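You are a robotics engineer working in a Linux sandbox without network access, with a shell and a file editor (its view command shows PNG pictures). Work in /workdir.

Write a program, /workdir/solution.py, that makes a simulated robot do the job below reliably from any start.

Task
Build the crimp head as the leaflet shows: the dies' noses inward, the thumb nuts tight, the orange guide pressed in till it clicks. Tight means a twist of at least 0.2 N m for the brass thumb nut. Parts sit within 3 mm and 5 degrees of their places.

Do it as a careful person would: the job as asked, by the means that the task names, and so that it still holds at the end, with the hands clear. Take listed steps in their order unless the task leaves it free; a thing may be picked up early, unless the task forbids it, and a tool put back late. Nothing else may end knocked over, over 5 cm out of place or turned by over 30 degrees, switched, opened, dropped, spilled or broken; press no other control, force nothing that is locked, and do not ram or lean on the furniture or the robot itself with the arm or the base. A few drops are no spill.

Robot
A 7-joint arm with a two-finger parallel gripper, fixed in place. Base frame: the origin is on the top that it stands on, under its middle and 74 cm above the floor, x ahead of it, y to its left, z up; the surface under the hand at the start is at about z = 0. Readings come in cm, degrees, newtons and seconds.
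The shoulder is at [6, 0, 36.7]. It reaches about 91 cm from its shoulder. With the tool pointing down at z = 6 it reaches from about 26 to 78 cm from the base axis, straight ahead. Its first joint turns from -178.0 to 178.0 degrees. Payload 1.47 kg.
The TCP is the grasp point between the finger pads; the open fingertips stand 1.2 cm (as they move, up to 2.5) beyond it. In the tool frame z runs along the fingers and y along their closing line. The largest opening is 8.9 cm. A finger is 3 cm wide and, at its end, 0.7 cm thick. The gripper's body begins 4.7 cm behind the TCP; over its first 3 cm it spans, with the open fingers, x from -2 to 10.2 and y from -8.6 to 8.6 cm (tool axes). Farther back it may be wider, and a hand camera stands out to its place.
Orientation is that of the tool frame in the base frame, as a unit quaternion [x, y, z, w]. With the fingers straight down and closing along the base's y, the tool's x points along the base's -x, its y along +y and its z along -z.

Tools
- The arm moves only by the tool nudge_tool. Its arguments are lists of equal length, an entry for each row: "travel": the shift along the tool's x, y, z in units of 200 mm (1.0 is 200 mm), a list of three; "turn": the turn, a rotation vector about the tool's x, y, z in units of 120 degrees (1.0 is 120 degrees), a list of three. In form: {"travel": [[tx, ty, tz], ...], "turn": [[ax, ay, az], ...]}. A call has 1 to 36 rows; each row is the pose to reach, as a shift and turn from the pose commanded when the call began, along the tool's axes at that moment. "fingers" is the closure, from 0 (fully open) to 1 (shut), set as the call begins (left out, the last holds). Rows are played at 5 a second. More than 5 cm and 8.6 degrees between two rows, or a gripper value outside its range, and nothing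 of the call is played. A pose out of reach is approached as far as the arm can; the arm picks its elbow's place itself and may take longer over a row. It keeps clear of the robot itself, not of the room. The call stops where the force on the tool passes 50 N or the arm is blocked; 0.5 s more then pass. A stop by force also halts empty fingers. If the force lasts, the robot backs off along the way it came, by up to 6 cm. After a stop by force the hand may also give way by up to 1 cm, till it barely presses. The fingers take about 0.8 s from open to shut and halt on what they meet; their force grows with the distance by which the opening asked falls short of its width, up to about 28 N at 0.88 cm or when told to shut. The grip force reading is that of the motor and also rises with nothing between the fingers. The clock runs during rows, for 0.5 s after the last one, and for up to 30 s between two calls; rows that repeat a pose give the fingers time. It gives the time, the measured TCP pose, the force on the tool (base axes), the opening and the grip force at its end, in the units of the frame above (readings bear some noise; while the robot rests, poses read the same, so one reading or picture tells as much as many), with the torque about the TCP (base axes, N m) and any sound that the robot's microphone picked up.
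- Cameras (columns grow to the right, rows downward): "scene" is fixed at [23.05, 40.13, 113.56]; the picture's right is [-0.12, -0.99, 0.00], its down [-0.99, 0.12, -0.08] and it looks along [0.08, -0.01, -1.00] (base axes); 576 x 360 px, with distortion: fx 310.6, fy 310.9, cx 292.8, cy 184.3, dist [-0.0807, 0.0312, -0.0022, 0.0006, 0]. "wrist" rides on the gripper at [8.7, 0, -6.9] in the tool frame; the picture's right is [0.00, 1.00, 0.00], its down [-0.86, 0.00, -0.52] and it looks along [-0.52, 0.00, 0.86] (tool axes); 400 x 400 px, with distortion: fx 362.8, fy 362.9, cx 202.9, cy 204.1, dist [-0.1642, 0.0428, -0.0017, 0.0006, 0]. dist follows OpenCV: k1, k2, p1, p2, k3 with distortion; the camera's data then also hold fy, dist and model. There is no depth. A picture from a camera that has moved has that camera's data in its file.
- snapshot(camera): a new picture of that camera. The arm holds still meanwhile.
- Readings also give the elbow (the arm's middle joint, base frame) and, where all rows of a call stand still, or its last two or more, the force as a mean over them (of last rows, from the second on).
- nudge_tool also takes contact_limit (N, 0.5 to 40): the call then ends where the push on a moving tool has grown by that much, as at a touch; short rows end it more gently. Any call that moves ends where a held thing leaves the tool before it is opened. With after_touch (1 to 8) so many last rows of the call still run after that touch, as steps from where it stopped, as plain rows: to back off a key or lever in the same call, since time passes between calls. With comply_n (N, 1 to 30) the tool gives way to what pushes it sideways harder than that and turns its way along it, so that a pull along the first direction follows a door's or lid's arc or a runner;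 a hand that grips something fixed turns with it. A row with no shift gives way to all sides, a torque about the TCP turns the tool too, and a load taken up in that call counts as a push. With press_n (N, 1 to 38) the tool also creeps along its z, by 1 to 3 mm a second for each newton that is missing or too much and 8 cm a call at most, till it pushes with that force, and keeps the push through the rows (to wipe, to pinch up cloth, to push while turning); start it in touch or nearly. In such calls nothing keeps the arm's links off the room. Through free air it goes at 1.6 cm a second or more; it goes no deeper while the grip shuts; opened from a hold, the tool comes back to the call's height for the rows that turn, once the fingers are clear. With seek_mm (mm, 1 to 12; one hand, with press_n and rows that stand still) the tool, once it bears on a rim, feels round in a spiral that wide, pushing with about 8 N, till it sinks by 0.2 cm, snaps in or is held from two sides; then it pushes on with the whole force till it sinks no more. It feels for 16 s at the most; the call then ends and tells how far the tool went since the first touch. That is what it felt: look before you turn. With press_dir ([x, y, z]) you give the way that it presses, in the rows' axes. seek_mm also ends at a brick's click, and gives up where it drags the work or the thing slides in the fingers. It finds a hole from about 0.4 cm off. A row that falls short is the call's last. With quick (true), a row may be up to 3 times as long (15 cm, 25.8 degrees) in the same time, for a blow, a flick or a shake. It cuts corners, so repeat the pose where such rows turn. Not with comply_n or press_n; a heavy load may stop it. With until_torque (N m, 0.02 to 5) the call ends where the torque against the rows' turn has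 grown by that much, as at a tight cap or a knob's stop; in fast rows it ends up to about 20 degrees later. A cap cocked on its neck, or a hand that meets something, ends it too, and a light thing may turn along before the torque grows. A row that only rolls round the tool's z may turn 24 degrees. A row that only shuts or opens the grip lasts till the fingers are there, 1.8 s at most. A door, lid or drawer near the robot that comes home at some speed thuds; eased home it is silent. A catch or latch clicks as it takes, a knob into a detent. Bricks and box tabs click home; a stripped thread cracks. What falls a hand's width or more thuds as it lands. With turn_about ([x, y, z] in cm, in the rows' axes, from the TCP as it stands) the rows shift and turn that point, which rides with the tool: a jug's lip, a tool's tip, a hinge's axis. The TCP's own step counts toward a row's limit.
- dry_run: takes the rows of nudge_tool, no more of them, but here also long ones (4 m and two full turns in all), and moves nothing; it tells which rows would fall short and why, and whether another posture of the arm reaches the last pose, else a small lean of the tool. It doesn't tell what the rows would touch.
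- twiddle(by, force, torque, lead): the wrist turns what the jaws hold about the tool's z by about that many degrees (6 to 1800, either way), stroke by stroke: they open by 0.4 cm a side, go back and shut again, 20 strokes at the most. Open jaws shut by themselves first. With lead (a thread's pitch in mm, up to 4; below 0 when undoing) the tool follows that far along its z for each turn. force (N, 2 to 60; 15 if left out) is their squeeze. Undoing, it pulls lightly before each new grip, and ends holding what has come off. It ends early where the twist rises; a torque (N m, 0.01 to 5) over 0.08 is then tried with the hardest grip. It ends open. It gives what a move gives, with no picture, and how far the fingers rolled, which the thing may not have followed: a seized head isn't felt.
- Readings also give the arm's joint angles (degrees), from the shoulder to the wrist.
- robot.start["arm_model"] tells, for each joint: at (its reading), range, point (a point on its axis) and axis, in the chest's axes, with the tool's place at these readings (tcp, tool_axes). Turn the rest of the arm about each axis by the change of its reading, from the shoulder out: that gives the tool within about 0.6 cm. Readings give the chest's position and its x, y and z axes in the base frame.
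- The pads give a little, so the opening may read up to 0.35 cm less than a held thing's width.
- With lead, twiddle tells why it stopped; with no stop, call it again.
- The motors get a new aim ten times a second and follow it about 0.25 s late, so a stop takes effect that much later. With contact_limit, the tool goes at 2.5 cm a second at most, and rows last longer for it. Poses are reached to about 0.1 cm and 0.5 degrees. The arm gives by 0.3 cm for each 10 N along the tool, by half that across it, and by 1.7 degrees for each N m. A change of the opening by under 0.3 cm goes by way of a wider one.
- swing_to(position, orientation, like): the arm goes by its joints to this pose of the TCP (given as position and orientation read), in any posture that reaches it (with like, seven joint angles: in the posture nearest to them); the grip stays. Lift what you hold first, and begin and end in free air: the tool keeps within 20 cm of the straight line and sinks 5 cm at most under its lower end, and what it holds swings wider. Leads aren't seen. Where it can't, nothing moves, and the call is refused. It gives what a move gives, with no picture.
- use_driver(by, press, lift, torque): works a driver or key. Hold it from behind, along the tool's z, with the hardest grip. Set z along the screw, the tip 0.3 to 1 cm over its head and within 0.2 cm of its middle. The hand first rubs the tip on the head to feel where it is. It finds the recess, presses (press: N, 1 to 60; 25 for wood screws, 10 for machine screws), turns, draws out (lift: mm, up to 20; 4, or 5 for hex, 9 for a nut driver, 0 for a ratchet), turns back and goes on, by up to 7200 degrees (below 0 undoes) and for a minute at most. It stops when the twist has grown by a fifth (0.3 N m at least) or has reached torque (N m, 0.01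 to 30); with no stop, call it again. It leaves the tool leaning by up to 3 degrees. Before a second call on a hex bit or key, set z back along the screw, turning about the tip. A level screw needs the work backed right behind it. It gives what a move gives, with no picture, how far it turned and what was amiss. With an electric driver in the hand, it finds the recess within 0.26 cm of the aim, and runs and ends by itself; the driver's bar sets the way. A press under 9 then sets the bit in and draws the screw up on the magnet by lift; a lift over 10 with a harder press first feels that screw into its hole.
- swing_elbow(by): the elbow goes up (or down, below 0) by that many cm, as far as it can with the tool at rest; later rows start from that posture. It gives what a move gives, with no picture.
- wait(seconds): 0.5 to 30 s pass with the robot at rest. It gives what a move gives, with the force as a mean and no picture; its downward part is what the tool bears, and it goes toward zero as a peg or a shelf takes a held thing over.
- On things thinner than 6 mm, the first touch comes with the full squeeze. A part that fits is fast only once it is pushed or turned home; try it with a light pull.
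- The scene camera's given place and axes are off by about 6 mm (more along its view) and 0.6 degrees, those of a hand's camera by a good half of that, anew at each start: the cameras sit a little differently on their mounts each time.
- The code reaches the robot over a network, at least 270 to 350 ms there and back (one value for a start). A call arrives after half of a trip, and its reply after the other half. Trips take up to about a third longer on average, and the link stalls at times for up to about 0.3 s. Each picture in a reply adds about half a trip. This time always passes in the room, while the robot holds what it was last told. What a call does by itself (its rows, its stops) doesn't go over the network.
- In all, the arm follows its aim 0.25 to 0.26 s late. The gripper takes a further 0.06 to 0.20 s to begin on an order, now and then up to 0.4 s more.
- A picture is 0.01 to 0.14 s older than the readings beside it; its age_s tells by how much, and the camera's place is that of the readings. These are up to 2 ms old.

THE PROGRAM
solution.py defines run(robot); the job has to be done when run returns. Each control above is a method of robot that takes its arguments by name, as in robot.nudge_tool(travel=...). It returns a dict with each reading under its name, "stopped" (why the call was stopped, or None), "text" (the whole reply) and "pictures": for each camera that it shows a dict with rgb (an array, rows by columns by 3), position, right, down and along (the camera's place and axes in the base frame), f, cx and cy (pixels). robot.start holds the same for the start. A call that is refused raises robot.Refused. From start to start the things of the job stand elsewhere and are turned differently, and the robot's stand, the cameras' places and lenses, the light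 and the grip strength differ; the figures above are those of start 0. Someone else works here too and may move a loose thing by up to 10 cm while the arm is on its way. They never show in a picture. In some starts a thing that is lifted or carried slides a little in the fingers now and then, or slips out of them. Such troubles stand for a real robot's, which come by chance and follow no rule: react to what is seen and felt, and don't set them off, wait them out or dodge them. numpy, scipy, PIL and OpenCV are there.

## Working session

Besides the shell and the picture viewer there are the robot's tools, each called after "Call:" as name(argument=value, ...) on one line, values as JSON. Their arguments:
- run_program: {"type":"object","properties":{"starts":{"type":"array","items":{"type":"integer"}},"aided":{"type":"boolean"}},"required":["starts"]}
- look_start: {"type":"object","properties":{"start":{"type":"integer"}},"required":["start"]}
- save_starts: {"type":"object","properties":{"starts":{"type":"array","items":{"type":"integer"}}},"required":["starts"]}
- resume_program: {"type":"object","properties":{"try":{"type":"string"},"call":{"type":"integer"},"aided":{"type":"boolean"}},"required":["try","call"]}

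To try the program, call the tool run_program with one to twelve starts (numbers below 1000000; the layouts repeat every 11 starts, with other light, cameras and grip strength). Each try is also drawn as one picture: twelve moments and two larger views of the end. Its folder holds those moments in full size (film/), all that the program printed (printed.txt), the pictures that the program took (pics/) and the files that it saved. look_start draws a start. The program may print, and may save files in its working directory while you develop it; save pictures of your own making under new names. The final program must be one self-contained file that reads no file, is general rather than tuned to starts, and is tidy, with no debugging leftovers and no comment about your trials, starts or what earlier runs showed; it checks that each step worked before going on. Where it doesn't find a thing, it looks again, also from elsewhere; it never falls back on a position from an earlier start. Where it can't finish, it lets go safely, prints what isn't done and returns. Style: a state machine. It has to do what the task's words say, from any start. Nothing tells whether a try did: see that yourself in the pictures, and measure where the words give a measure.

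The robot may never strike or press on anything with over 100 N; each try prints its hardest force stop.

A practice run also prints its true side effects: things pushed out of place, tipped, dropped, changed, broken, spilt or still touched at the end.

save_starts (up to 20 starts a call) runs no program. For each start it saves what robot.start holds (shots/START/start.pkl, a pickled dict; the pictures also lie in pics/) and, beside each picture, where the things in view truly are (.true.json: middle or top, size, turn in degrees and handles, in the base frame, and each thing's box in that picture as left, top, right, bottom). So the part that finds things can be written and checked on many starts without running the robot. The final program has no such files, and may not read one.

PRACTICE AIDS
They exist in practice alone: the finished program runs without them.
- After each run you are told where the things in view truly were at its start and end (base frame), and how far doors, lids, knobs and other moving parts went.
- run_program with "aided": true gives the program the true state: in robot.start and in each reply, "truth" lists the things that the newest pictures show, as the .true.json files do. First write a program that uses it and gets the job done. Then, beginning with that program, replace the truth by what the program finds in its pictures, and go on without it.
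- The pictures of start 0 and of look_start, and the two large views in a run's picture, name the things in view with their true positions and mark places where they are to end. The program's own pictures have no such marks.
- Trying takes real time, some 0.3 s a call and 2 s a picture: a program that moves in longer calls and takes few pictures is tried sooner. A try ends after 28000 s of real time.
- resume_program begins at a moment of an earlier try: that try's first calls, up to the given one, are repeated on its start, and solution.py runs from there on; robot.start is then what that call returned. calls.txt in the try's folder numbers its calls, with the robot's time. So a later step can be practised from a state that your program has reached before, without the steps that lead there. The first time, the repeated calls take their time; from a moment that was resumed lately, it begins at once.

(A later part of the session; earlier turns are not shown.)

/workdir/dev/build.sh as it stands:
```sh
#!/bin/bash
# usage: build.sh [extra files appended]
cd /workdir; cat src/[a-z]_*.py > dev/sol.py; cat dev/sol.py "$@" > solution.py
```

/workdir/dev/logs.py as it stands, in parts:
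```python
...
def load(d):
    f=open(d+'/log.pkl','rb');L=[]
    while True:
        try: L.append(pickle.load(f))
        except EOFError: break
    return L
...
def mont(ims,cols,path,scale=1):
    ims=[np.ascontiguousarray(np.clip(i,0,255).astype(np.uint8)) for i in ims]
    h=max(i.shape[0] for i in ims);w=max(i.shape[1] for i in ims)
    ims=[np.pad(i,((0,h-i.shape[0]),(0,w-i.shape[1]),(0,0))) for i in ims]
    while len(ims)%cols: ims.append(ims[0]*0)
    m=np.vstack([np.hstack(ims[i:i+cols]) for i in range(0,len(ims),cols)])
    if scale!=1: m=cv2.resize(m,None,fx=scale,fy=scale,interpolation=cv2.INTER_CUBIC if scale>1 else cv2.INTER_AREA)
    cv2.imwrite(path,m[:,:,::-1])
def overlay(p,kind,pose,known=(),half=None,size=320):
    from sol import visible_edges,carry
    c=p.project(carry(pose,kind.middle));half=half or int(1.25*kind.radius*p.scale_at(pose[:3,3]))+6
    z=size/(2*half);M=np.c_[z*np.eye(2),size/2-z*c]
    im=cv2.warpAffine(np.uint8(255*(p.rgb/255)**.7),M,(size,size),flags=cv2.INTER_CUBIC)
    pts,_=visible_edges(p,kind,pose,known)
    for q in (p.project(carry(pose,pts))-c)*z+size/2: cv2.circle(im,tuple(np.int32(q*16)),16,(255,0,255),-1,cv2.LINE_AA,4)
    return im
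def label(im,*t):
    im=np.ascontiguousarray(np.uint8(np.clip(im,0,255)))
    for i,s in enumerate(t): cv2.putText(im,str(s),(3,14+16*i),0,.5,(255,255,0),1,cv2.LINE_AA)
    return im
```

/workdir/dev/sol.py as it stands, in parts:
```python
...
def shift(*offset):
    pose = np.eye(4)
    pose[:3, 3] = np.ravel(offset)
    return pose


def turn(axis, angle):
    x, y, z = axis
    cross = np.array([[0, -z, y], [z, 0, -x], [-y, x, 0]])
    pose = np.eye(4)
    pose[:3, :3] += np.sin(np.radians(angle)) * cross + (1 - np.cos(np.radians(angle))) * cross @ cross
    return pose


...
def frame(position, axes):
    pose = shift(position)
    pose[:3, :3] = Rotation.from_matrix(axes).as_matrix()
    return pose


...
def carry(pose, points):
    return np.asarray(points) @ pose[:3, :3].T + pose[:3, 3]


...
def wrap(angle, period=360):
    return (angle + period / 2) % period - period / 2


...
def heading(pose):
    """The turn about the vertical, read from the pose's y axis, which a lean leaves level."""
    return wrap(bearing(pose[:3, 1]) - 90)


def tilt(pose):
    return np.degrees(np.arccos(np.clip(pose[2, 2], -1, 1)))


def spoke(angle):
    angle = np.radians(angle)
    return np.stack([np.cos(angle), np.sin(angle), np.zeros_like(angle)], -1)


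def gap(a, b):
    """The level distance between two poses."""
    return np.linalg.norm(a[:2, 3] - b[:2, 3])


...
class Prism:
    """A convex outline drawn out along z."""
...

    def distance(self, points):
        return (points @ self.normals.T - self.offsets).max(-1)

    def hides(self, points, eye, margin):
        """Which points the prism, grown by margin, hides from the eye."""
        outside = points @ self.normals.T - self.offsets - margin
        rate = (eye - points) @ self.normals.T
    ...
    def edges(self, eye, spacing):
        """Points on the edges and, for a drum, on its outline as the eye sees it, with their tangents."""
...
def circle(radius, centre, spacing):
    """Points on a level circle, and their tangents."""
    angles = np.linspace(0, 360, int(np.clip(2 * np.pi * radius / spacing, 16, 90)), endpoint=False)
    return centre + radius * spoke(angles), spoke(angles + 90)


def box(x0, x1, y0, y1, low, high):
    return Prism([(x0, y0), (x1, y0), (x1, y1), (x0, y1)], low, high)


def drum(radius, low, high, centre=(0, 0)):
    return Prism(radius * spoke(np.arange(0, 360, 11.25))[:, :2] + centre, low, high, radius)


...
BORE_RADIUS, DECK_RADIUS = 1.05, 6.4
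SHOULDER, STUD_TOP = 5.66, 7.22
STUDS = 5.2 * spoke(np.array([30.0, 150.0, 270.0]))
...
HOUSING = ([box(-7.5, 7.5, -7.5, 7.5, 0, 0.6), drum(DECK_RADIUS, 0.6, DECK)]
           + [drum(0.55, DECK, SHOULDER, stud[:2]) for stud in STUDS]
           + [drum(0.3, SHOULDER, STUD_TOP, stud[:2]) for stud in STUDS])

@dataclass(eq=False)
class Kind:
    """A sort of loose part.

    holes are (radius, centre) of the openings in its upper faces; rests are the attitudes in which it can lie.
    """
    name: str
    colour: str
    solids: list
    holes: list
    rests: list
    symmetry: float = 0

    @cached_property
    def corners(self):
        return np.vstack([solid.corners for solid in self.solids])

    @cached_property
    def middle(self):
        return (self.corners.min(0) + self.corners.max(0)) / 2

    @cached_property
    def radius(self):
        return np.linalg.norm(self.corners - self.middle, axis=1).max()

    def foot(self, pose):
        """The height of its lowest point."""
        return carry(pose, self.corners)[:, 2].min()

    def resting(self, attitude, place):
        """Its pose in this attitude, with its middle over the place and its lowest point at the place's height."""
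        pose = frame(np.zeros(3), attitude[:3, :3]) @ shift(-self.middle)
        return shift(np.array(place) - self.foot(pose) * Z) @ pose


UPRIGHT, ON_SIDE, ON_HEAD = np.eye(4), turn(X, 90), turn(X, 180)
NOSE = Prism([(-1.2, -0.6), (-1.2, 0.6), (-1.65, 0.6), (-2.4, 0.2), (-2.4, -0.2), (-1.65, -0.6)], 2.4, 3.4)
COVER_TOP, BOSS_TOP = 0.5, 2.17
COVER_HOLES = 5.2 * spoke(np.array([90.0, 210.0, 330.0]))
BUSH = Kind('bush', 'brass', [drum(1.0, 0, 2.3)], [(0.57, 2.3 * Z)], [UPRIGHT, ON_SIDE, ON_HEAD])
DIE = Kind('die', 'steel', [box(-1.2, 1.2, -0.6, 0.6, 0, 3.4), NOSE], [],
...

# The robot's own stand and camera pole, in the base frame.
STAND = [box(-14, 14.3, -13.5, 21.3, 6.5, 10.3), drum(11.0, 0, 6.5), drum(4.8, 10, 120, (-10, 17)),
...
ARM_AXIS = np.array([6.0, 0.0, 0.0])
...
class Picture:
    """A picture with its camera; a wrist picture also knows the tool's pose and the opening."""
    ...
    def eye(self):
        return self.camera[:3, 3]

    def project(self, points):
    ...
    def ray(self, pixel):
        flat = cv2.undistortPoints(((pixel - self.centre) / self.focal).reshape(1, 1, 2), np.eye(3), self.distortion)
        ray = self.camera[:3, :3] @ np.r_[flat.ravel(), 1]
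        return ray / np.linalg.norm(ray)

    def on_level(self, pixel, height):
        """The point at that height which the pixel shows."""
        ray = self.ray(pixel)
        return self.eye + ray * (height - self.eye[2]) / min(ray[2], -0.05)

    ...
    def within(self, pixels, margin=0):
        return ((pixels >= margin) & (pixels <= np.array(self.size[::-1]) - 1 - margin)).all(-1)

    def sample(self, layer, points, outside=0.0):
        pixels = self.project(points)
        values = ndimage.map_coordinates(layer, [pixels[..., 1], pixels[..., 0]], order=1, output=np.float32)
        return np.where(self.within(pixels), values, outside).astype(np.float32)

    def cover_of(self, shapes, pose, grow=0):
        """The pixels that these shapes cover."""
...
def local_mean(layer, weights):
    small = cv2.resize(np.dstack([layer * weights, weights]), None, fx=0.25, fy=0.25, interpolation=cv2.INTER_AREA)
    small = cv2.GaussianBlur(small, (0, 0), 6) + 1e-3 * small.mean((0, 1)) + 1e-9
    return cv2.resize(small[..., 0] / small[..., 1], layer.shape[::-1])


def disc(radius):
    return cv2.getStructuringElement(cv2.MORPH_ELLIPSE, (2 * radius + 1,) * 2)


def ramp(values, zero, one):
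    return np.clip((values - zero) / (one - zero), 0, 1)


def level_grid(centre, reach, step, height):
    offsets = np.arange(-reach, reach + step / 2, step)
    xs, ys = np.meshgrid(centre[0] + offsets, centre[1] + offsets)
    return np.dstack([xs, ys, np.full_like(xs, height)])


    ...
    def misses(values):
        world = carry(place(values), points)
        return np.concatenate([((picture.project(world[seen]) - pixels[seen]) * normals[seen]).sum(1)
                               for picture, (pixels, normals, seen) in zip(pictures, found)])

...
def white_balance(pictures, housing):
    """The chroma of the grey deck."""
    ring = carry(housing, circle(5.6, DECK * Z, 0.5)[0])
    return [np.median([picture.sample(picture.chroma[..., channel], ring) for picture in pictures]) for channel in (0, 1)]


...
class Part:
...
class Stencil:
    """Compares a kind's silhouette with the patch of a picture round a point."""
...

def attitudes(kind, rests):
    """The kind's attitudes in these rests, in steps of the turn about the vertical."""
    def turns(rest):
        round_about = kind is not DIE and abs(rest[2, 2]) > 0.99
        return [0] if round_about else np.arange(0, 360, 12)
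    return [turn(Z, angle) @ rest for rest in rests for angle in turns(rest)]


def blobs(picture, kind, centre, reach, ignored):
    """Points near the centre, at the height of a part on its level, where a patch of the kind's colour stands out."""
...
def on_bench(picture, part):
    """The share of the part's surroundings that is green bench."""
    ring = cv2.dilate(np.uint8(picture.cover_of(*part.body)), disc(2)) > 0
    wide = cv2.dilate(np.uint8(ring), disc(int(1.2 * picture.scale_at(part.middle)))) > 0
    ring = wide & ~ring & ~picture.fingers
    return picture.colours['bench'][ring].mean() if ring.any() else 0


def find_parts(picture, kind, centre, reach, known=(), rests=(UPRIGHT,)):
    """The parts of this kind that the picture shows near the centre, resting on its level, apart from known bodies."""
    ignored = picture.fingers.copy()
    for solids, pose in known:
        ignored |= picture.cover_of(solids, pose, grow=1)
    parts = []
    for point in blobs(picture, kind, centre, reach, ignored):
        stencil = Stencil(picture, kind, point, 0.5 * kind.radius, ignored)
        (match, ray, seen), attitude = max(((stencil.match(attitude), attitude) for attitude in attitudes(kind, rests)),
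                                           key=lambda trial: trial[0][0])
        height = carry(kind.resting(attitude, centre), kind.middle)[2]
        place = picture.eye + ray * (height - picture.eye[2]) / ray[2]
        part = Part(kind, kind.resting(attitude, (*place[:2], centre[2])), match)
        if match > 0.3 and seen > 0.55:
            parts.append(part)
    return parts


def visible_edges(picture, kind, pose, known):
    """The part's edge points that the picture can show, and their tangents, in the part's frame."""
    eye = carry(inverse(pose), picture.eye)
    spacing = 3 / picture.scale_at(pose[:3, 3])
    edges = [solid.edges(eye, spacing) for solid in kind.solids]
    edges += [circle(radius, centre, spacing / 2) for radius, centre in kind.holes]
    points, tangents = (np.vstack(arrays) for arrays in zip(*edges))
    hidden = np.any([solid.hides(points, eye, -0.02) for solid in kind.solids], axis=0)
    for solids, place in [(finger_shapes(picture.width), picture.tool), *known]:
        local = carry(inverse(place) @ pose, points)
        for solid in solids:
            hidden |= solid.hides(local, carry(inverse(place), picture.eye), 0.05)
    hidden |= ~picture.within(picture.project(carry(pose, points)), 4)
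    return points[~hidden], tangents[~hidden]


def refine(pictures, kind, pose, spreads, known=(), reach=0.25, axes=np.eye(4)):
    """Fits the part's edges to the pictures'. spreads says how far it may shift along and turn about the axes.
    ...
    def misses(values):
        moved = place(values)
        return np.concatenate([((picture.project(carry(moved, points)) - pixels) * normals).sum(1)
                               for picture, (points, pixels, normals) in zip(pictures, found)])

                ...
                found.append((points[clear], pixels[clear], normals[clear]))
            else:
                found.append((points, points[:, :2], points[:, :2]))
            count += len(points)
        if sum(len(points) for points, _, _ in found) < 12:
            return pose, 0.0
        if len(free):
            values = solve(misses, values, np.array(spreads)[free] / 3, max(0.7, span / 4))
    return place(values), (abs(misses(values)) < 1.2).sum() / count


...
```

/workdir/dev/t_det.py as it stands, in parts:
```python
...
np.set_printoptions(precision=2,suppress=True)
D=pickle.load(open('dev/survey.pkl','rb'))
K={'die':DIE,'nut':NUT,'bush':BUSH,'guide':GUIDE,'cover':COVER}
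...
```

View /workdir/view/a.png

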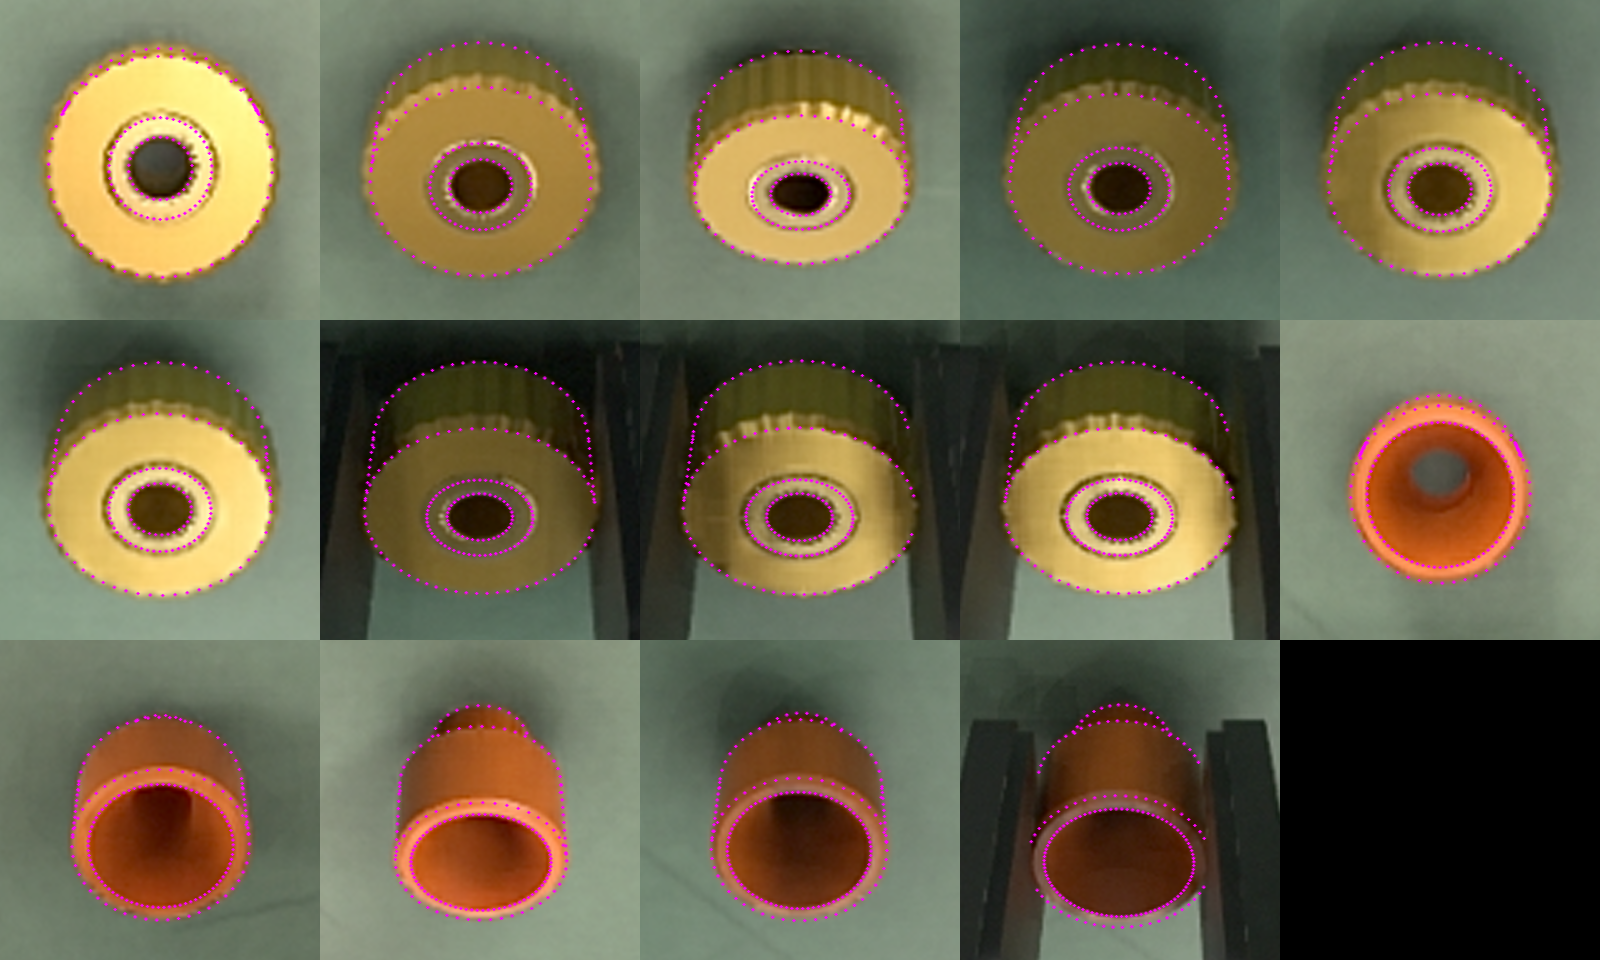

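```bash
cd /workdir; python3 - <<'EOF'
s=open('src/a_base.py').read()
s=s.replace("SHOULDER, STUD_TOP = 5.66, 7.22","SHOULDER, STUD_TOP = 5.7, 7.22")
a=s.index("@dataclass(eq=False)\nclass Kind");b=s.index("# The robot's own stand")
s=s[:a]+'''@dataclass(eq=False)
class Kind:
    """A sort of loose part."""
    name: str
    colour: str
    solids: list
    rings: list             # (radius, centre) of the round edges on its upper faces
    rests: list             # the attitudes in which it can lie
    width: float            # between the pads
    hold: tuple             # where the fingertips go when it is taken to its seat
    waist: tuple            # the point to hold it by when it is only moved or turned over
    symmetry: float = 0     # after how many degrees about z it looks the same; 0 if it is round

    @cached_property
    def corners(self):
        return np.vstack([solid.corners for solid in self.solids])

    @cached_property
    def middle(self):
        return (self.corners.min(0) + self.corners.max(0)) / 2

    @cached_property
    def radius(self):
        return np.linalg.norm(self.corners - self.middle, axis=1).max()

    def foot(self, pose):
        """The height of its lowest point."""
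        return carry(pose, self.corners)[:, 2].min()

    def resting(self, attitude, place):
        """Its pose in this attitude, with its middle over the place and its lowest point at the place's height."""
        pose = frame(np.zeros(3), attitude[:3, :3]) @ shift(-self.middle)
        return shift(np.array(place) - self.foot(pose) * Z) @ pose


UPRIGHT, ON_SIDE, ON_HEAD = np.eye(4), turn(X, 90), turn(X, 180)
NOSE = Prism([(-1.2, -0.6), (-1.2, 0.6), (-1.65, 0.6), (-2.4, 0.2), (-2.4, -0.2), (-1.65, -0.6)], 2.4, 3.4)
COVER_TOP, BOSS_TOP, SPIGOT = 0.6, 2.18, 0.97
COVER_HOLES = 5.2 * spoke(np.array([90.0, 210.0, 330.0]))
BUSH = Kind('bush', 'brass', [drum(0.98, 0, 2.26)], [(0.59, 2.26 * Z)], [UPRIGHT, ON_SIDE, ON_HEAD],
            width=2.0, hold=(0, 0, 1.3), waist=(0, 0, 1.15))
DIE = Kind('die', 'steel', [box(-1.2, 1.2, -0.6, 0.6, 0, 3.4), NOSE], [],
           [UPRIGHT, ON_SIDE, turn(X, -90), ON_HEAD, turn(Y, 90), turn(Y, -63.4)],
           width=1.2, hold=(0.45, 0, 2.12), waist=(-0.1, 0, 1.9), symmetry=360)
COVER = Kind('cover', 'blue', [drum(6.4, 0, COVER_TOP), drum(1.35, COVER_TOP, BOSS_TOP)],
             [(0.79, BOSS_TOP * Z)] + [(0.35, hole + COVER_TOP * Z) for hole in COVER_HOLES], [UPRIGHT],
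             width=2.8, hold=(0, 0, 0.8), waist=(0, 0, 1.6), symmetry=120)
NUT = Kind('thumb nut', 'brass', [drum(1.22, 0.5, 1.56), drum(0.65, 0, 0.5)], [(0.34, 1.58 * Z), (0.55, 1.6 * Z)],
           [UPRIGHT, ON_SIDE, ON_HEAD, turn(X, 41)], width=2.5, hold=(0, 0, 0.35), waist=(0, 0, 1.05))
GUIDE = Kind('guide', 'orange', [drum(1.1, SPIGOT, 2.37), drum(0.68, 0, SPIGOT)], [(0.9, 2.37 * Z)],
             [UPRIGHT, ON_SIDE, ON_HEAD, turn(X, 67)], width=2.2, hold=(0, 0, 1.2), waist=(0, 0, 1.65))
KINDS = [BUSH, DIE, COVER, NUT, GUIDE]

'''+s[b:]
s=s.replace('''    def distance(self, points):
        return (points @ self.normals.T - self.offsets).max(-1)
''','''    def distance(self, points):
        if self.radius:
            aside = np.linalg.norm(points[:, :2] - self.outline.mean(0), axis=1) - self.radius
            return np.maximum(aside, np.maximum(points[:, 2] - self.high, self.low - points[:, 2]))
        return (points @ self.normals.T - self.offsets).max(-1)
''')
open('src/a_base.py','w').write(s)

s=open('src/c_parts.py').read()
s=s.replace("kind.holes","kind.rings")
a=s.index("def find_parts");b=s.index("def visible_edges")
s=s[:a]+'''def hidden_by(picture, known):
    return np.any([picture.fingers] + [picture.cover_of(solids, pose, grow=1) for solids, pose in known], axis=0)


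def find_parts(picture, kind, centre, reach, known=(), rests=(UPRIGHT,)):
    """What looks like this kind near the centre, resting on its level, apart from the known bodies.

    Gives the best fit in each rest, for each patch of the kind's colour.
    """
    ignored = hidden_by(picture, known)
    parts = []
    for point in blobs(picture, kind, centre, reach, ignored):
        stencil = Stencil(picture, kind, point, 0.6 * kind.radius, ignored)
        for rest in rests:
            (match, ray, seen), attitude = max(((stencil.match(attitude), attitude) for attitude in attitudes(kind, rest)),
                                               key=lambda trial: trial[0][0])
            if match > 0.5 and seen > 0.6:
                height = carry(kind.resting(attitude, centre), kind.middle)[2]
                place = picture.eye + ray * (height - picture.eye[2]) / ray[2]
                parts.append(Part(kind, kind.resting(attitude, (*place[:2], centre[2])), match))
    return parts


def support(picture, part, known=()):
    """How well the picture shows the part's silhouette at its pose, and the share of it that is in sight."""
    if not picture.within(picture.project(part.middle)):
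        return 0.0, 0.0
    stencil = Stencil(picture, part.kind, part.middle, 0.2, hidden_by(picture, known))
    match, _, seen = stencil.match(frame(np.zeros(3), part.pose[:3, :3]))
    return match, seen


def settle_on_level(pictures, part, known=(), reach=0.3):
    """The part with its place and turn on its level fitted to the edges, and the share of its edges that fit."""
    kind, pose = part.kind, part.pose
    spreads = [0.5, 0.5, 0, 0, 0, 12 if kind.symmetry or 10 < tilt(pose) < 170 else 0]
    if kind is COVER:
        def darkness(angle):
            holes = carry(pose @ turn(Z, angle), COVER_HOLES + COVER_TOP * Z)
            return sum(picture.sample(picture.light - local_mean(picture.light, picture.colours['blue']), holes).sum()
                       for picture in pictures)
        pose = refine(pictures, kind, pose, [0.5, 0.5, 0, 0, 0, 0], known, reach)[0]
        pose = pose @ turn(Z, min(np.arange(-60, 60, 2), key=darkness))
    pose, share = refine(pictures, kind, pose, spreads, known, reach)
    return Part(kind, pose, part.match), share


def judge(pictures, part, known):
    """The part fitted to all the pictures that show it, with a match that counts silhouettes and edges."""
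    views = [(picture, *support(picture, part, known)) for picture in pictures]
    views = sorted((view for view in views if view[2] > 0.7), key=lambda view: -view[1])[:3]
    if not views or views[0][1] < 0.5 or max(on_bench(picture, part) for picture, _, _ in views) < 0.45:
        return Part(part.kind, part.pose, 0.0)
    part, share = settle_on_level([picture for picture, match, _ in views if match > 0.6 * views[0][1]], part, known)
    trials = [support(picture, part, known) for picture, _, _ in views]
    matches = [match * (0.4 + 0.6 * seen) for match, seen in trials]
    part.match = 0.35 * max(matches) + 0.35 * np.mean(matches) + 0.3 * share
    return part


def best_apart(parts):
    """Of fits that overlap, only the best."""
    kept = []
    for part in sorted(parts, key=lambda part: -part.match):
        if all(np.linalg.norm(part.middle - other.middle) > 1.7 for other in kept):
            kept.append(part)
    return kept


def read_bench(pictures, level, known, kinds=KINDS, any_rest=False):
    """The loose parts that these pictures show on the bench, the surest first."""
    parts = []
    for kind in kinds:
        for rest in kind.rests if any_rest else [UPRIGHT]:
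            sightings = [part for picture in pictures
                         for part in find_parts(picture, kind, picture.on_level(picture.centre, level),
                                                0.85 * (picture.eye[2] - level), known, [rest])]
            parts += [judge(pictures, part, known) for part in best_apart(sightings)]
    return [part for part in best_apart(parts) if part.match > 0.6]


'''+s[b:]
s=s.replace('''def attitudes(kind, rests):
    """The kind's attitudes in these rests, in steps of the turn about the vertical."""
    def turns(rest):
        round_about = kind is not DIE and abs(rest[2, 2]) > 0.99
        return [0] if round_about else np.arange(0, 360, 12)
    return [turn(Z, angle) @ rest for rest in rests for angle in turns(rest)]
''','''def attitudes(kind, rest):
    """The kind's attitudes in this rest, in steps of the turn about the vertical."""
    round_about = kind is not DIE and abs(rest[2, 2]) > 0.99
    return [turn(Z, angle) @ rest for angle in ([0] if round_about else np.arange(0, 360, 10))]
''')
open('src/c_parts.py','w').write(s)
EOF
cat > src/e_bench.py <<'EOF'
# ---------------------------------------------------------------------------------- the bench

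class Bench:
    """A map of where the bench is bare, and of where something tall may stand on it or beside it."""
    REACH, STEP, LOW_THINGS = 105, 0.5, 1.8

    def __init__(self, pictures, housing, bodies):
        self.level = housing[2, 3]
        self.ground = level_grid(ARM_AXIS, self.REACH, self.STEP, self.level)
        green, showy = np.zeros(self.ground.shape[:2]), np.full(self.ground.shape[:2], np.nan)
        for picture in pictures:
            colours, unseen = picture.colours, np.where(picture.fingers, np.nan, 0)
            covered = np.any([picture.cover_of(solids, pose, grow=4) for solids, pose in bodies], axis=0)
            usual = np.average(picture.light, weights=colours['bench'] + 1e-6)
            striking = np.maximum(ramp(picture.light / usual, 0.75, 1.0), colours['blue'])
            green = np.fmax(green, picture.sample(np.maximum(colours['bench'], covered) + unseen, self.ground, np.nan))
            showy = np.fmin(showy, picture.sample(cv2.dilate(striking, disc(6)) + unseen, self.ground, np.nan))
        patches, _ = ndimage.label(cv2.morphologyEx(np.uint8(green > 0.5), cv2.MORPH_OPEN, disc(2)))
        bare = patches == self.at(patches, housing[:3, 3])
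        patches, _ = ndimage.label(~bare)
        areas = np.bincount(patches.ravel())[patches] * self.STEP ** 2
        bare |= areas < 4
        beyond = ~bare & (areas > 350)
        self.room = ndimage.distance_transform_edt(bare) * self.STEP
        self.cluttered = np.float32(~bare)
        self.hazard = cv2.GaussianBlur(np.float32(beyond * (0.08 + np.nan_to_num(showy, nan=0.5))), (0, 0), 3)

    def at(self, layer, points):
        cells = np.rint((points[..., :2] - self.ground[0, 0, :2]) / self.STEP).astype(int).clip(0, len(layer) - 1)
        return layer[cells[..., 1], cells[..., 0]]


EOF
cat > dev/t_sur.py <<'EOF'
import sys,time;sys.path.insert(0,'dev')
from logs import *
from sol import *
np.set_printoptions(precision=2,suppress=True)
D=pickle.load(open('dev/survey.pkl','rb'))
K={'die':DIE,'nut':NUT,'bush':BUSH,'guide':GUIDE,'cover':COVER}
ims=[];out={}
for s,d in D.items():
    t0=time.time()
    P=[Picture(x,w,d['e']) for x,w in d['shots']]
    g=white_balance(P[1:5],d['h'])
    for p in P:p.grey=g
    tr=[(K[t['name'].split()[-1]],shift(*t['centre'][:2],0)@turn(Z,t['yaw'])@shift(.42*('die' in t['name']),0,0)) for t in d['truth'] if t['name'].split()[-1] in K]
    known=[(HOUSING,d['h'])]
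    F=read_bench(P[:1]+P[5:],d['h'][2,3],known);good=[];bad=[];keep=[]
    for q in F:
        kk,tp=min(tr,key=lambda t:gap(t[1],q.pose))
        if kk is q.kind and gap(tp,q.pose)<1: good.append((q.match,gap(tp,q.pose),abs(wrap(heading(tp)-heading(q.pose),kk.symmetry)) if kk.symmetry else 0));keep.append(q)
        else: bad.append((q.kind.name,round(q.match,2),q.middle))
    good=np.array(good);t1=time.time()
    B=Bench(P,d['h'],known+[q.body for q in keep])
    print(s,len(good),'min match %.2f gap %.2f yaw %.1f'%(good[:,0].min(),good[:,1].max(),good[:,2].max()),bad,'%.1f %.1f'%(t1-t0,time.time()-t1))
    im=np.dstack([255*B.hazard.clip(0,1),120*(1-B.cluttered),200*B.cluttered*(B.hazard<.01)]).astype(np.uint8).copy()
    for q in keep: cv2.circle(im,tuple(np.int32((q.middle[:2]-B.ground[0,0,:2])*2)),int(q.kind.radius*2),(255,255,255),1)
    for t in d['truth']:
        if t['name']=='leaflet':
            c=carry(shift(t['centre'])@turn(Z,t['yaw']),np.array([[-1,-1,0],[1,-1,0],[1,1,0],[-1,1,0]])*t['size']/2)
            cv2.polylines(im,[np.int32((c[:,:2]-B.ground[0,0,:2])*2)],True,(0,255,255))
    ims.append(label(im[110:390,160:][::-1],s))
    out[s]=dict(parts=[(KINDS.index(q.kind),q.pose) for q in keep])
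pickle.dump(out,open('dev/parts.pkl','wb'))
mont(ims,4,'view/a.png',1.6)
EOF
dev/build.sh; python3 dev/t_sur.py
```

```text
11 12 min match 0.79 gap 0.18 yaw 1.7 [] 11.7 1.0
12 12 min match 0.75 gap 0.33 yaw 0.8 [] 10.0 0.6
13 12 min match 0.65 gap 0.32 yaw 2.3 [('die', np.float64(0.61), array([ 19.95, -22.66,   1.67]))] 10.4 0.6
47 12 min match 0.75 gap 0.27 yaw 1.7 [] 8.7 0.5
15 12 min match 0.76 gap 0.26 yaw 1.0 [] 9.0 0.5
16 12 min match 0.77 gap 0.28 yaw 1.7 [] 8.6 0.5
17 12 min match 0.79 gap 0.17 yaw 1.2 [] 8.3 0.5
18 12 min match 0.80 gap 0.27 yaw 2.0 [] 10.6 0.6
41 12 min match 0.73 gap 0.27 yaw 3.5 [] 8.6 0.5
20 11 min match 0.71 gap 0.33 yaw 1.5 [('thumb nut', np.float64(0.82), array([47.19, 14.28,  0.72]))] 8.1 0.5
21 12 min match 0.79 gap 0.28 yaw 1.4 [] 7.9 0.4
```

View /workdir/view/a.png

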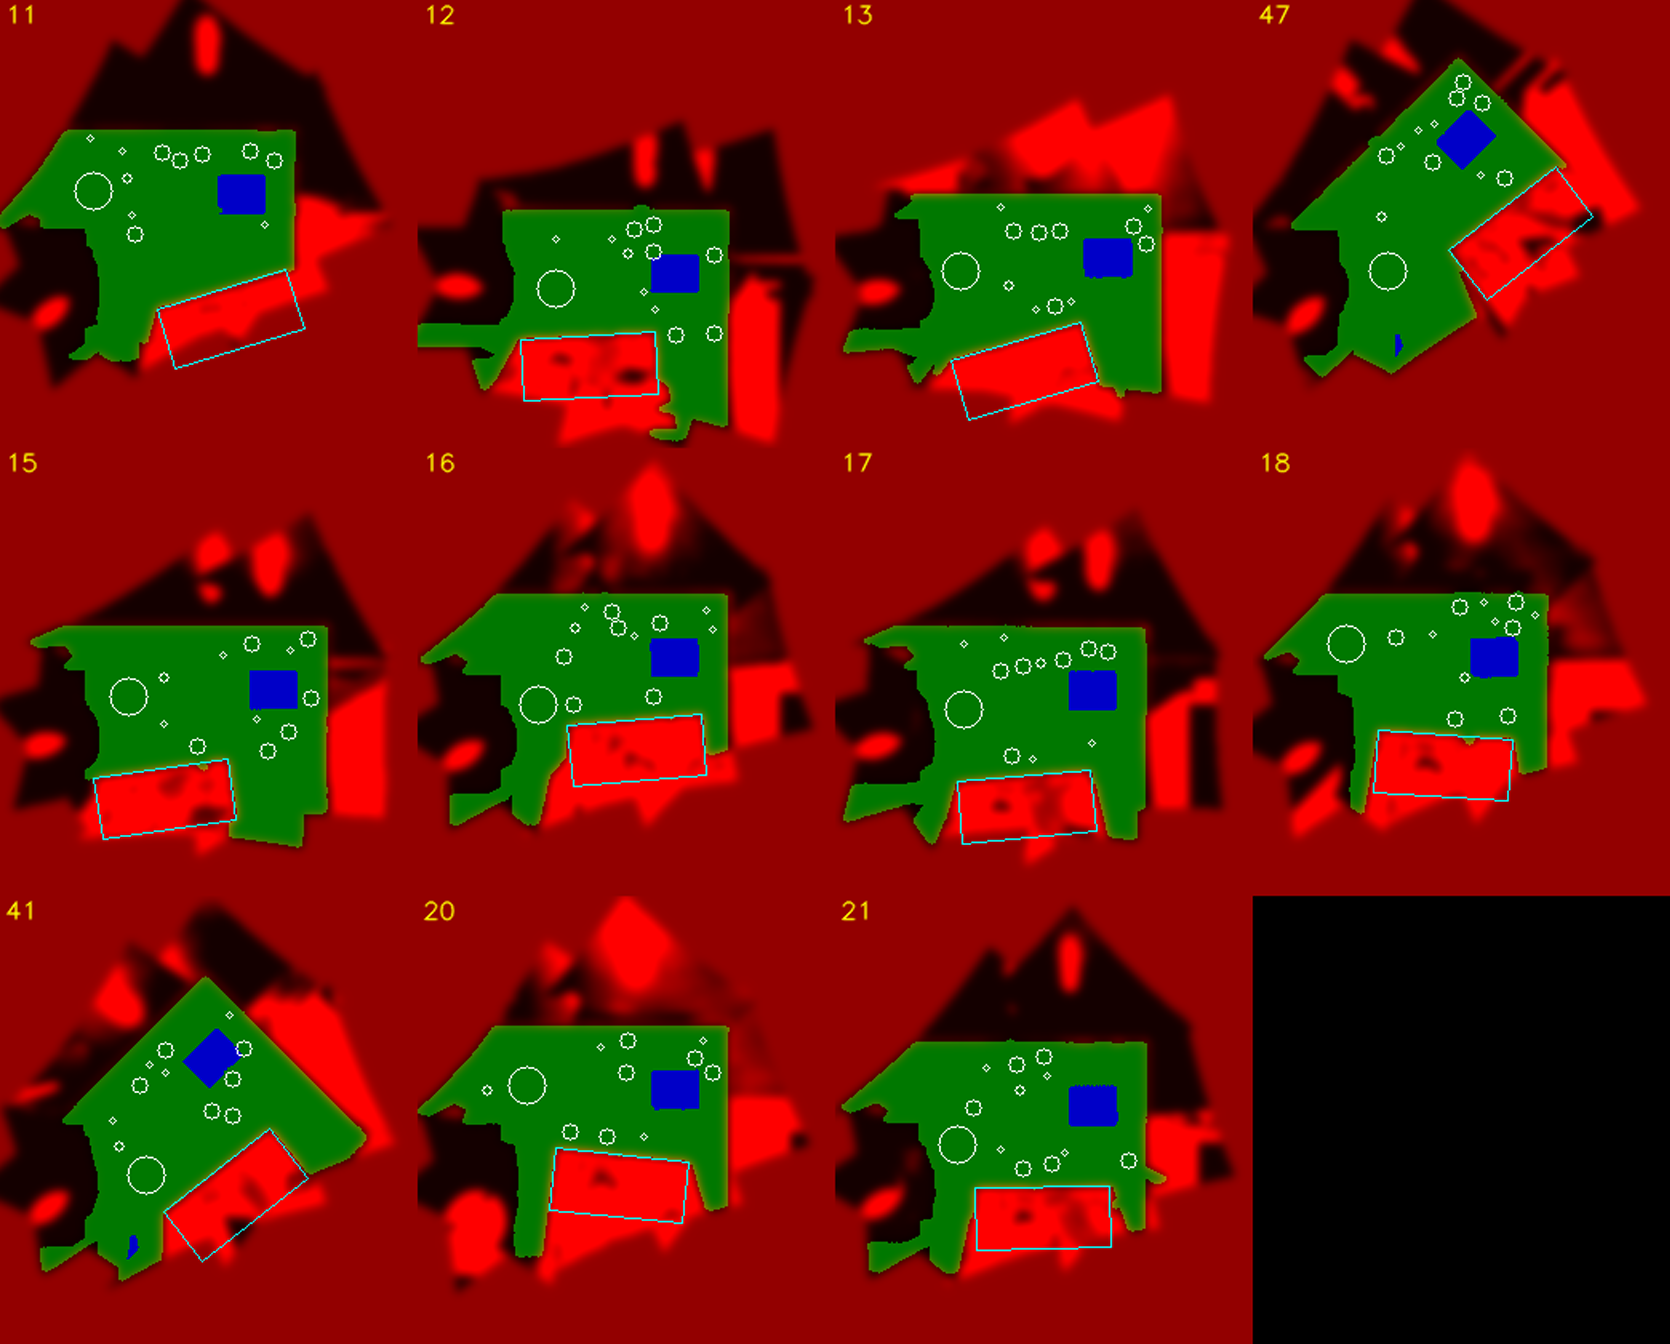

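```bash
cd /workdir; cat > dev/t1.py <<'EOF'
import sys,time;sys.path.insert(0,'dev')
from logs import *
from sol import *
np.set_printoptions(precision=2,suppress=True)
d=pickle.load(open('dev/survey.pkl','rb'))[20]
P=[Picture(x,w,d['e']) for x,w in d['shots']]
g=white_balance(P[1:5],d['h'])
for p in P:p.grey=g
print([t['name']+str(t['centre']) for t in d['truth'] if 'brass' in t['name']])
known=[(HOUSING,d['h'])];ims=[]
for k in (BUSH,NUT):
  for p in P[:1]+P[5:]:
    for q in find_parts(p,k,np.array([47,14.3,d['h'][2,3]]),3,known):
        j=judge(P[:1]+P[5:],q,known)
        print(k.name,round(q.match,2),q.middle,on_bench(p,q),j.match,j.middle);ims.append(overlay(p,k,j.pose,size=240))
mont(ims,4,'view/a.png')
EOF
python3 dev/t1.py
```

```text
['brass nest bush[47.5, 14.3, 1.2]', 'brass thumb nut[51.8, 14.5, 0.8]', 'brass thumb nut[70.1, 44.7, 0.8]', 'brass thumb nut[38.1, 42.5, 0.8]']
bush 0.79 [47.29 14.18  1.07] 0.99845684 0.8025397172788294 [47.37 14.38  1.07]
bush 0.72 [47.29 14.47  1.07] 0.9541581 0.7863505000458624 [47.34 14.39  1.07]
bush 0.76 [47.34 14.4   1.07] 0.9082054 0.7862882131920721 [47.35 14.39  1.07]
bush 0.86 [47.46 14.44  1.07] 0.93309146 0.7884971613274481 [47.35 14.39  1.07]
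thumb nut 0.88 [47.31 14.    0.72] 0.9932656 0.7894826805803198 [47.34 14.18  0.72]
thumb nut 0.97 [47.3  14.47  0.72] 0.9935532 0.8259331882282456 [47.29 14.31  0.72]
thumb nut 0.96 [47.21 14.42  0.72] 0.9507249 0.8195716688418275 [47.19 14.29  0.72]
thumb nut 0.89 [47.28 14.39  0.72] 0.96214455 0.7714976114741826 [47.29 14.38  0.72]
```

```bash
cd /workdir; python3 - <<'EOF'
s=open('src/c_parts.py').read()
s=s.replace("(abs(misses(values)) < 1.2).sum() / count","np.exp(-np.square(misses(values))).sum() / count")
s=s.replace("part.match = 0.35 * max(matches) + 0.35 * np.mean(matches) + 0.3 * share","part.match = 0.25 * max(matches) + 0.25 * np.mean(matches) + 0.5 * share")
open('src/c_parts.py','w').write(s)
EOF
cat > dev/t1.py <<'EOF'
import sys,time;sys.path.insert(0,'dev')
from logs import *
from sol import *
np.set_printoptions(precision=2,suppress=True)
for s,d in pickle.load(open('dev/survey.pkl','rb')).items():
    P=[Picture(x,w,d['e']) for x,w in d['shots']]
    g=white_balance(P[1:5],d['h'])
    for p in P:p.grey=g
    known=[(HOUSING,d['h'])];o=[]
    for t in sorted(d['truth'],key=lambda t:t['name']):
        if 'brass' in t['name']:
            o.append([judge(P[:1]+P[5:],Part(k,shift(*t['centre'][:2],d['h'][2,3])),known).match for k in (BUSH,NUT)])
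    print(s,np.array(o).ravel())
EOF
dev/build.sh; python3 dev/t1.py; python3 dev/t_sur.py
```

```text
11 [0.83 0.66 0.52 0.71 0.59 0.74 0.55 0.74]
12 [0.74 0.62 0.56 0.69 0.54 0.64 0.5  0.69]
13 [0.68 0.66 0.45 0.58 0.47 0.55 0.49 0.61]
47 [0.78 0.64 0.42 0.7  0.47 0.65 0.52 0.67]
15 [0.79 0.66 0.46 0.68 0.55 0.72 0.51 0.69]
16 [0.81 0.65 0.52 0.73 0.49 0.72 0.53 0.68]
17 [0.83 0.69 0.54 0.73 0.55 0.71 0.52 0.75]
18 [0.84 0.66 0.56 0.72 0.53 0.75 0.54 0.74]
41 [0.78 0.65 0.45 0.64 0.45 0.64 0.57 0.72]
20 [0.71 0.68 0.42 0.62 0.5  0.65 0.47 0.62]
21 [0.81 0.66 0.57 0.72 0.55 0.73 0.54 0.72]
11 12 min match 0.71 gap 0.18 yaw 1.7 [] 7.9 0.6
12 12 min match 0.64 gap 0.33 yaw 0.8 [] 8.5 0.5
13 10 min match 0.61 gap 0.32 yaw 2.3 [] 7.0 0.5
47 12 min match 0.65 gap 0.27 yaw 1.7 [] 7.3 0.5
15 12 min match 0.68 gap 0.26 yaw 1.0 [] 8.3 0.5
16 12 min match 0.68 gap 0.28 yaw 1.7 [] 10.1 0.5
17 12 min match 0.71 gap 0.17 yaw 1.2 [] 8.2 0.5
18 12 min match 0.72 gap 0.27 yaw 2.0 [] 7.9 0.5
41 12 min match 0.62 gap 0.27 yaw 3.5 [] 8.6 0.6
20 12 min match 0.62 gap 0.33 yaw 1.5 [] 8.7 0.5
21 12 min match 0.71 gap 0.28 yaw 1.4 [] 7.6 0.6
```

```bash
cd /workdir; python3 - <<'EOF'
s=open('src/a_base.py').read()
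s=s.replace("[drum(1.22, 0.5, 1.56), drum(0.65, 0, 0.5)], [(0.34, 1.58 * Z), (0.55, 1.6 * Z)]","[drum(1.27, 0.55, 1.5), drum(0.65, 0, 0.55)], [(0.34, 1.58 * Z)]")
open('src/a_base.py','w').write(s)
s=open('src/c_parts.py').read()
s=s.replace("part.match > 0.6]","part.match > 0.55]")
open('src/c_parts.py','w').write(s)
EOF
dev/build.sh; python3 dev/t1.py; python3 dev/t_hand.py; python3 dev/t_sur.py
```

```text
11 [0.83 0.66 0.52 0.75 0.59 0.8  0.55 0.78]
12 [0.74 0.61 0.56 0.74 0.54 0.71 0.5  0.76]
13 [0.68 0.66 0.45 0.73 0.47 0.65 0.49 0.72]
47 [0.78 0.6  0.42 0.79 0.47 0.75 0.52 0.76]
15 [0.79 0.64 0.46 0.75 0.55 0.78 0.51 0.76]
16 [0.81 0.64 0.52 0.79 0.49 0.79 0.53 0.76]
17 [0.83 0.69 0.54 0.79 0.55 0.77 0.52 0.8 ]
18 [0.84 0.64 0.56 0.77 0.53 0.8  0.54 0.79]
41 [0.78 0.59 0.45 0.72 0.45 0.73 0.57 0.83]
20 [0.71 0.66 0.42 0.71 0.5  0.73 0.47 0.73]
21 [0.81 0.64 0.57 0.77 0.55 0.81 0.54 0.81]
 bush m0.95 e0.88 [0.01 0.06 3.9 ] | e0.93 [-0.01  0.01  3.9 ] 94.0 | e0.95 [-0.03 -0.    0.04] 0.2 | e0.91 [ 0.   -0.    0.02] 0.4
  die m0.82 e0.75 [0.52 0.05 4.61] | e0.69 [0.51 0.02 4.61] -0.5 | e0.70 [-0.02 -0.    0.02] -0.1 | e0.63 [-0.03 -0.    0.02] 0.1
  die m0.84 e0.73 [ 0.44 -0.09  4.6 ] | e0.68 [0.43 0.   4.6 ] -0.7 | e0.72 [-0.03  0.    0.03] -0.1 | e0.69 [-0.03  0.    0.02] -0.2
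  die m0.80 e0.67 [-0.41 -0.19  4.67] | e0.75 [-0.46 -0.02  4.67] -178.5 | e0.66 [ 0.04  0.   -0.09] -1.6 | e0.70 [ 0.01  0.   -0.02] 0.3
  die m0.83 e0.74 [-0.27  0.1   4.66] | e0.74 [-0.32  0.05  4.66] 178.9 | e0.84 [ 0.   -0.01  0.03] 1.4 | e0.67 [-0.03  0.    0.03] -0.4
  die m0.80 e0.70 [ 0.47 -0.02  4.61] | e0.69 [0.45 0.01 4.61] -0.4 | e0.71 [-0.02  0.    0.04] 0.2 | e0.57 [-0.04 -0.01  0.04] -0.0
  die m0.80 e0.71 [-0.23  0.05  4.7 ] | e0.77 [-0.29  0.05  4.7 ] 179.0 | e0.76 [-0.01 -0.   -0.02] -0.6 | e0.78 [ 0.02  0.   -0.02] 1.2
cover m0.97 e0.72 [0.12 0.13 3.23] | e0.65 [0.08 0.01 3.23] 151.3 | e0.69 [ 0.02  0.   -0.04] 0.2 | e0.66 [ 0.02 -0.   -0.04] 0.2
b nut m0.95 e0.74 [ 0.05 -0.1   2.92] | e0.63 [0.   0.01 2.92] 161.1 | e0.71 [-0.07 -0.    0.08] 2.6 | e0.69 [-0.09 -0.    0.08] 2.0
b nut m0.94 e0.70 [0.12 0.07 2.85] | e0.67 [0.06 0.01 2.85] 125.2 | e0.70 [-0.05 -0.    0.07] 2.0 | e0.72 [-0.09 -0.01  0.11] 0.9
b nut m0.95 e0.62 [0.02 0.   2.97] | e0.64 [-0.01  0.01  2.97] 107.6 | e0.73 [-0.05 -0.01  0.08] 2.5 | e0.72 [-0.11 -0.01  0.12] 0.9
guide m0.99 e0.83 [0.18 0.04 3.7 ] | e0.70 [0.1  0.01 3.7 ] 113.1 | e0.71 [-0.03 -0.    0.05] 0.6 | e0.81 [0.01 0.   0.03] 1.1
11 12 min match 0.75 gap 0.18 yaw 1.7 [] 10.8 0.8
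12 12 min match 0.65 gap 0.33 yaw 0.8 [] 9.5 0.6
13 12 min match 0.65 gap 0.32 yaw 2.3 [('die', np.float64(0.55), array([ 19.95, -22.66,   1.67]))] 7.6 0.5
47 12 min match 0.69 gap 0.27 yaw 1.7 [] 9.1 0.7
15 12 min match 0.75 gap 0.26 yaw 1.0 [] 10.3 0.5
16 12 min match 0.76 gap 0.28 yaw 1.7 [] 9.9 0.6
17 12 min match 0.72 gap 0.17 yaw 1.2 [] 10.7 0.5
18 12 min match 0.77 gap 0.27 yaw 2.0 [] 8.0 0.6
41 12 min match 0.62 gap 0.27 yaw 3.5 [] 9.8 0.7
20 12 min match 0.68 gap 0.33 yaw 1.5 [] 10.7 0.7
21 12 min match 0.76 gap 0.28 yaw 1.4 [] 13.5 0.8
```

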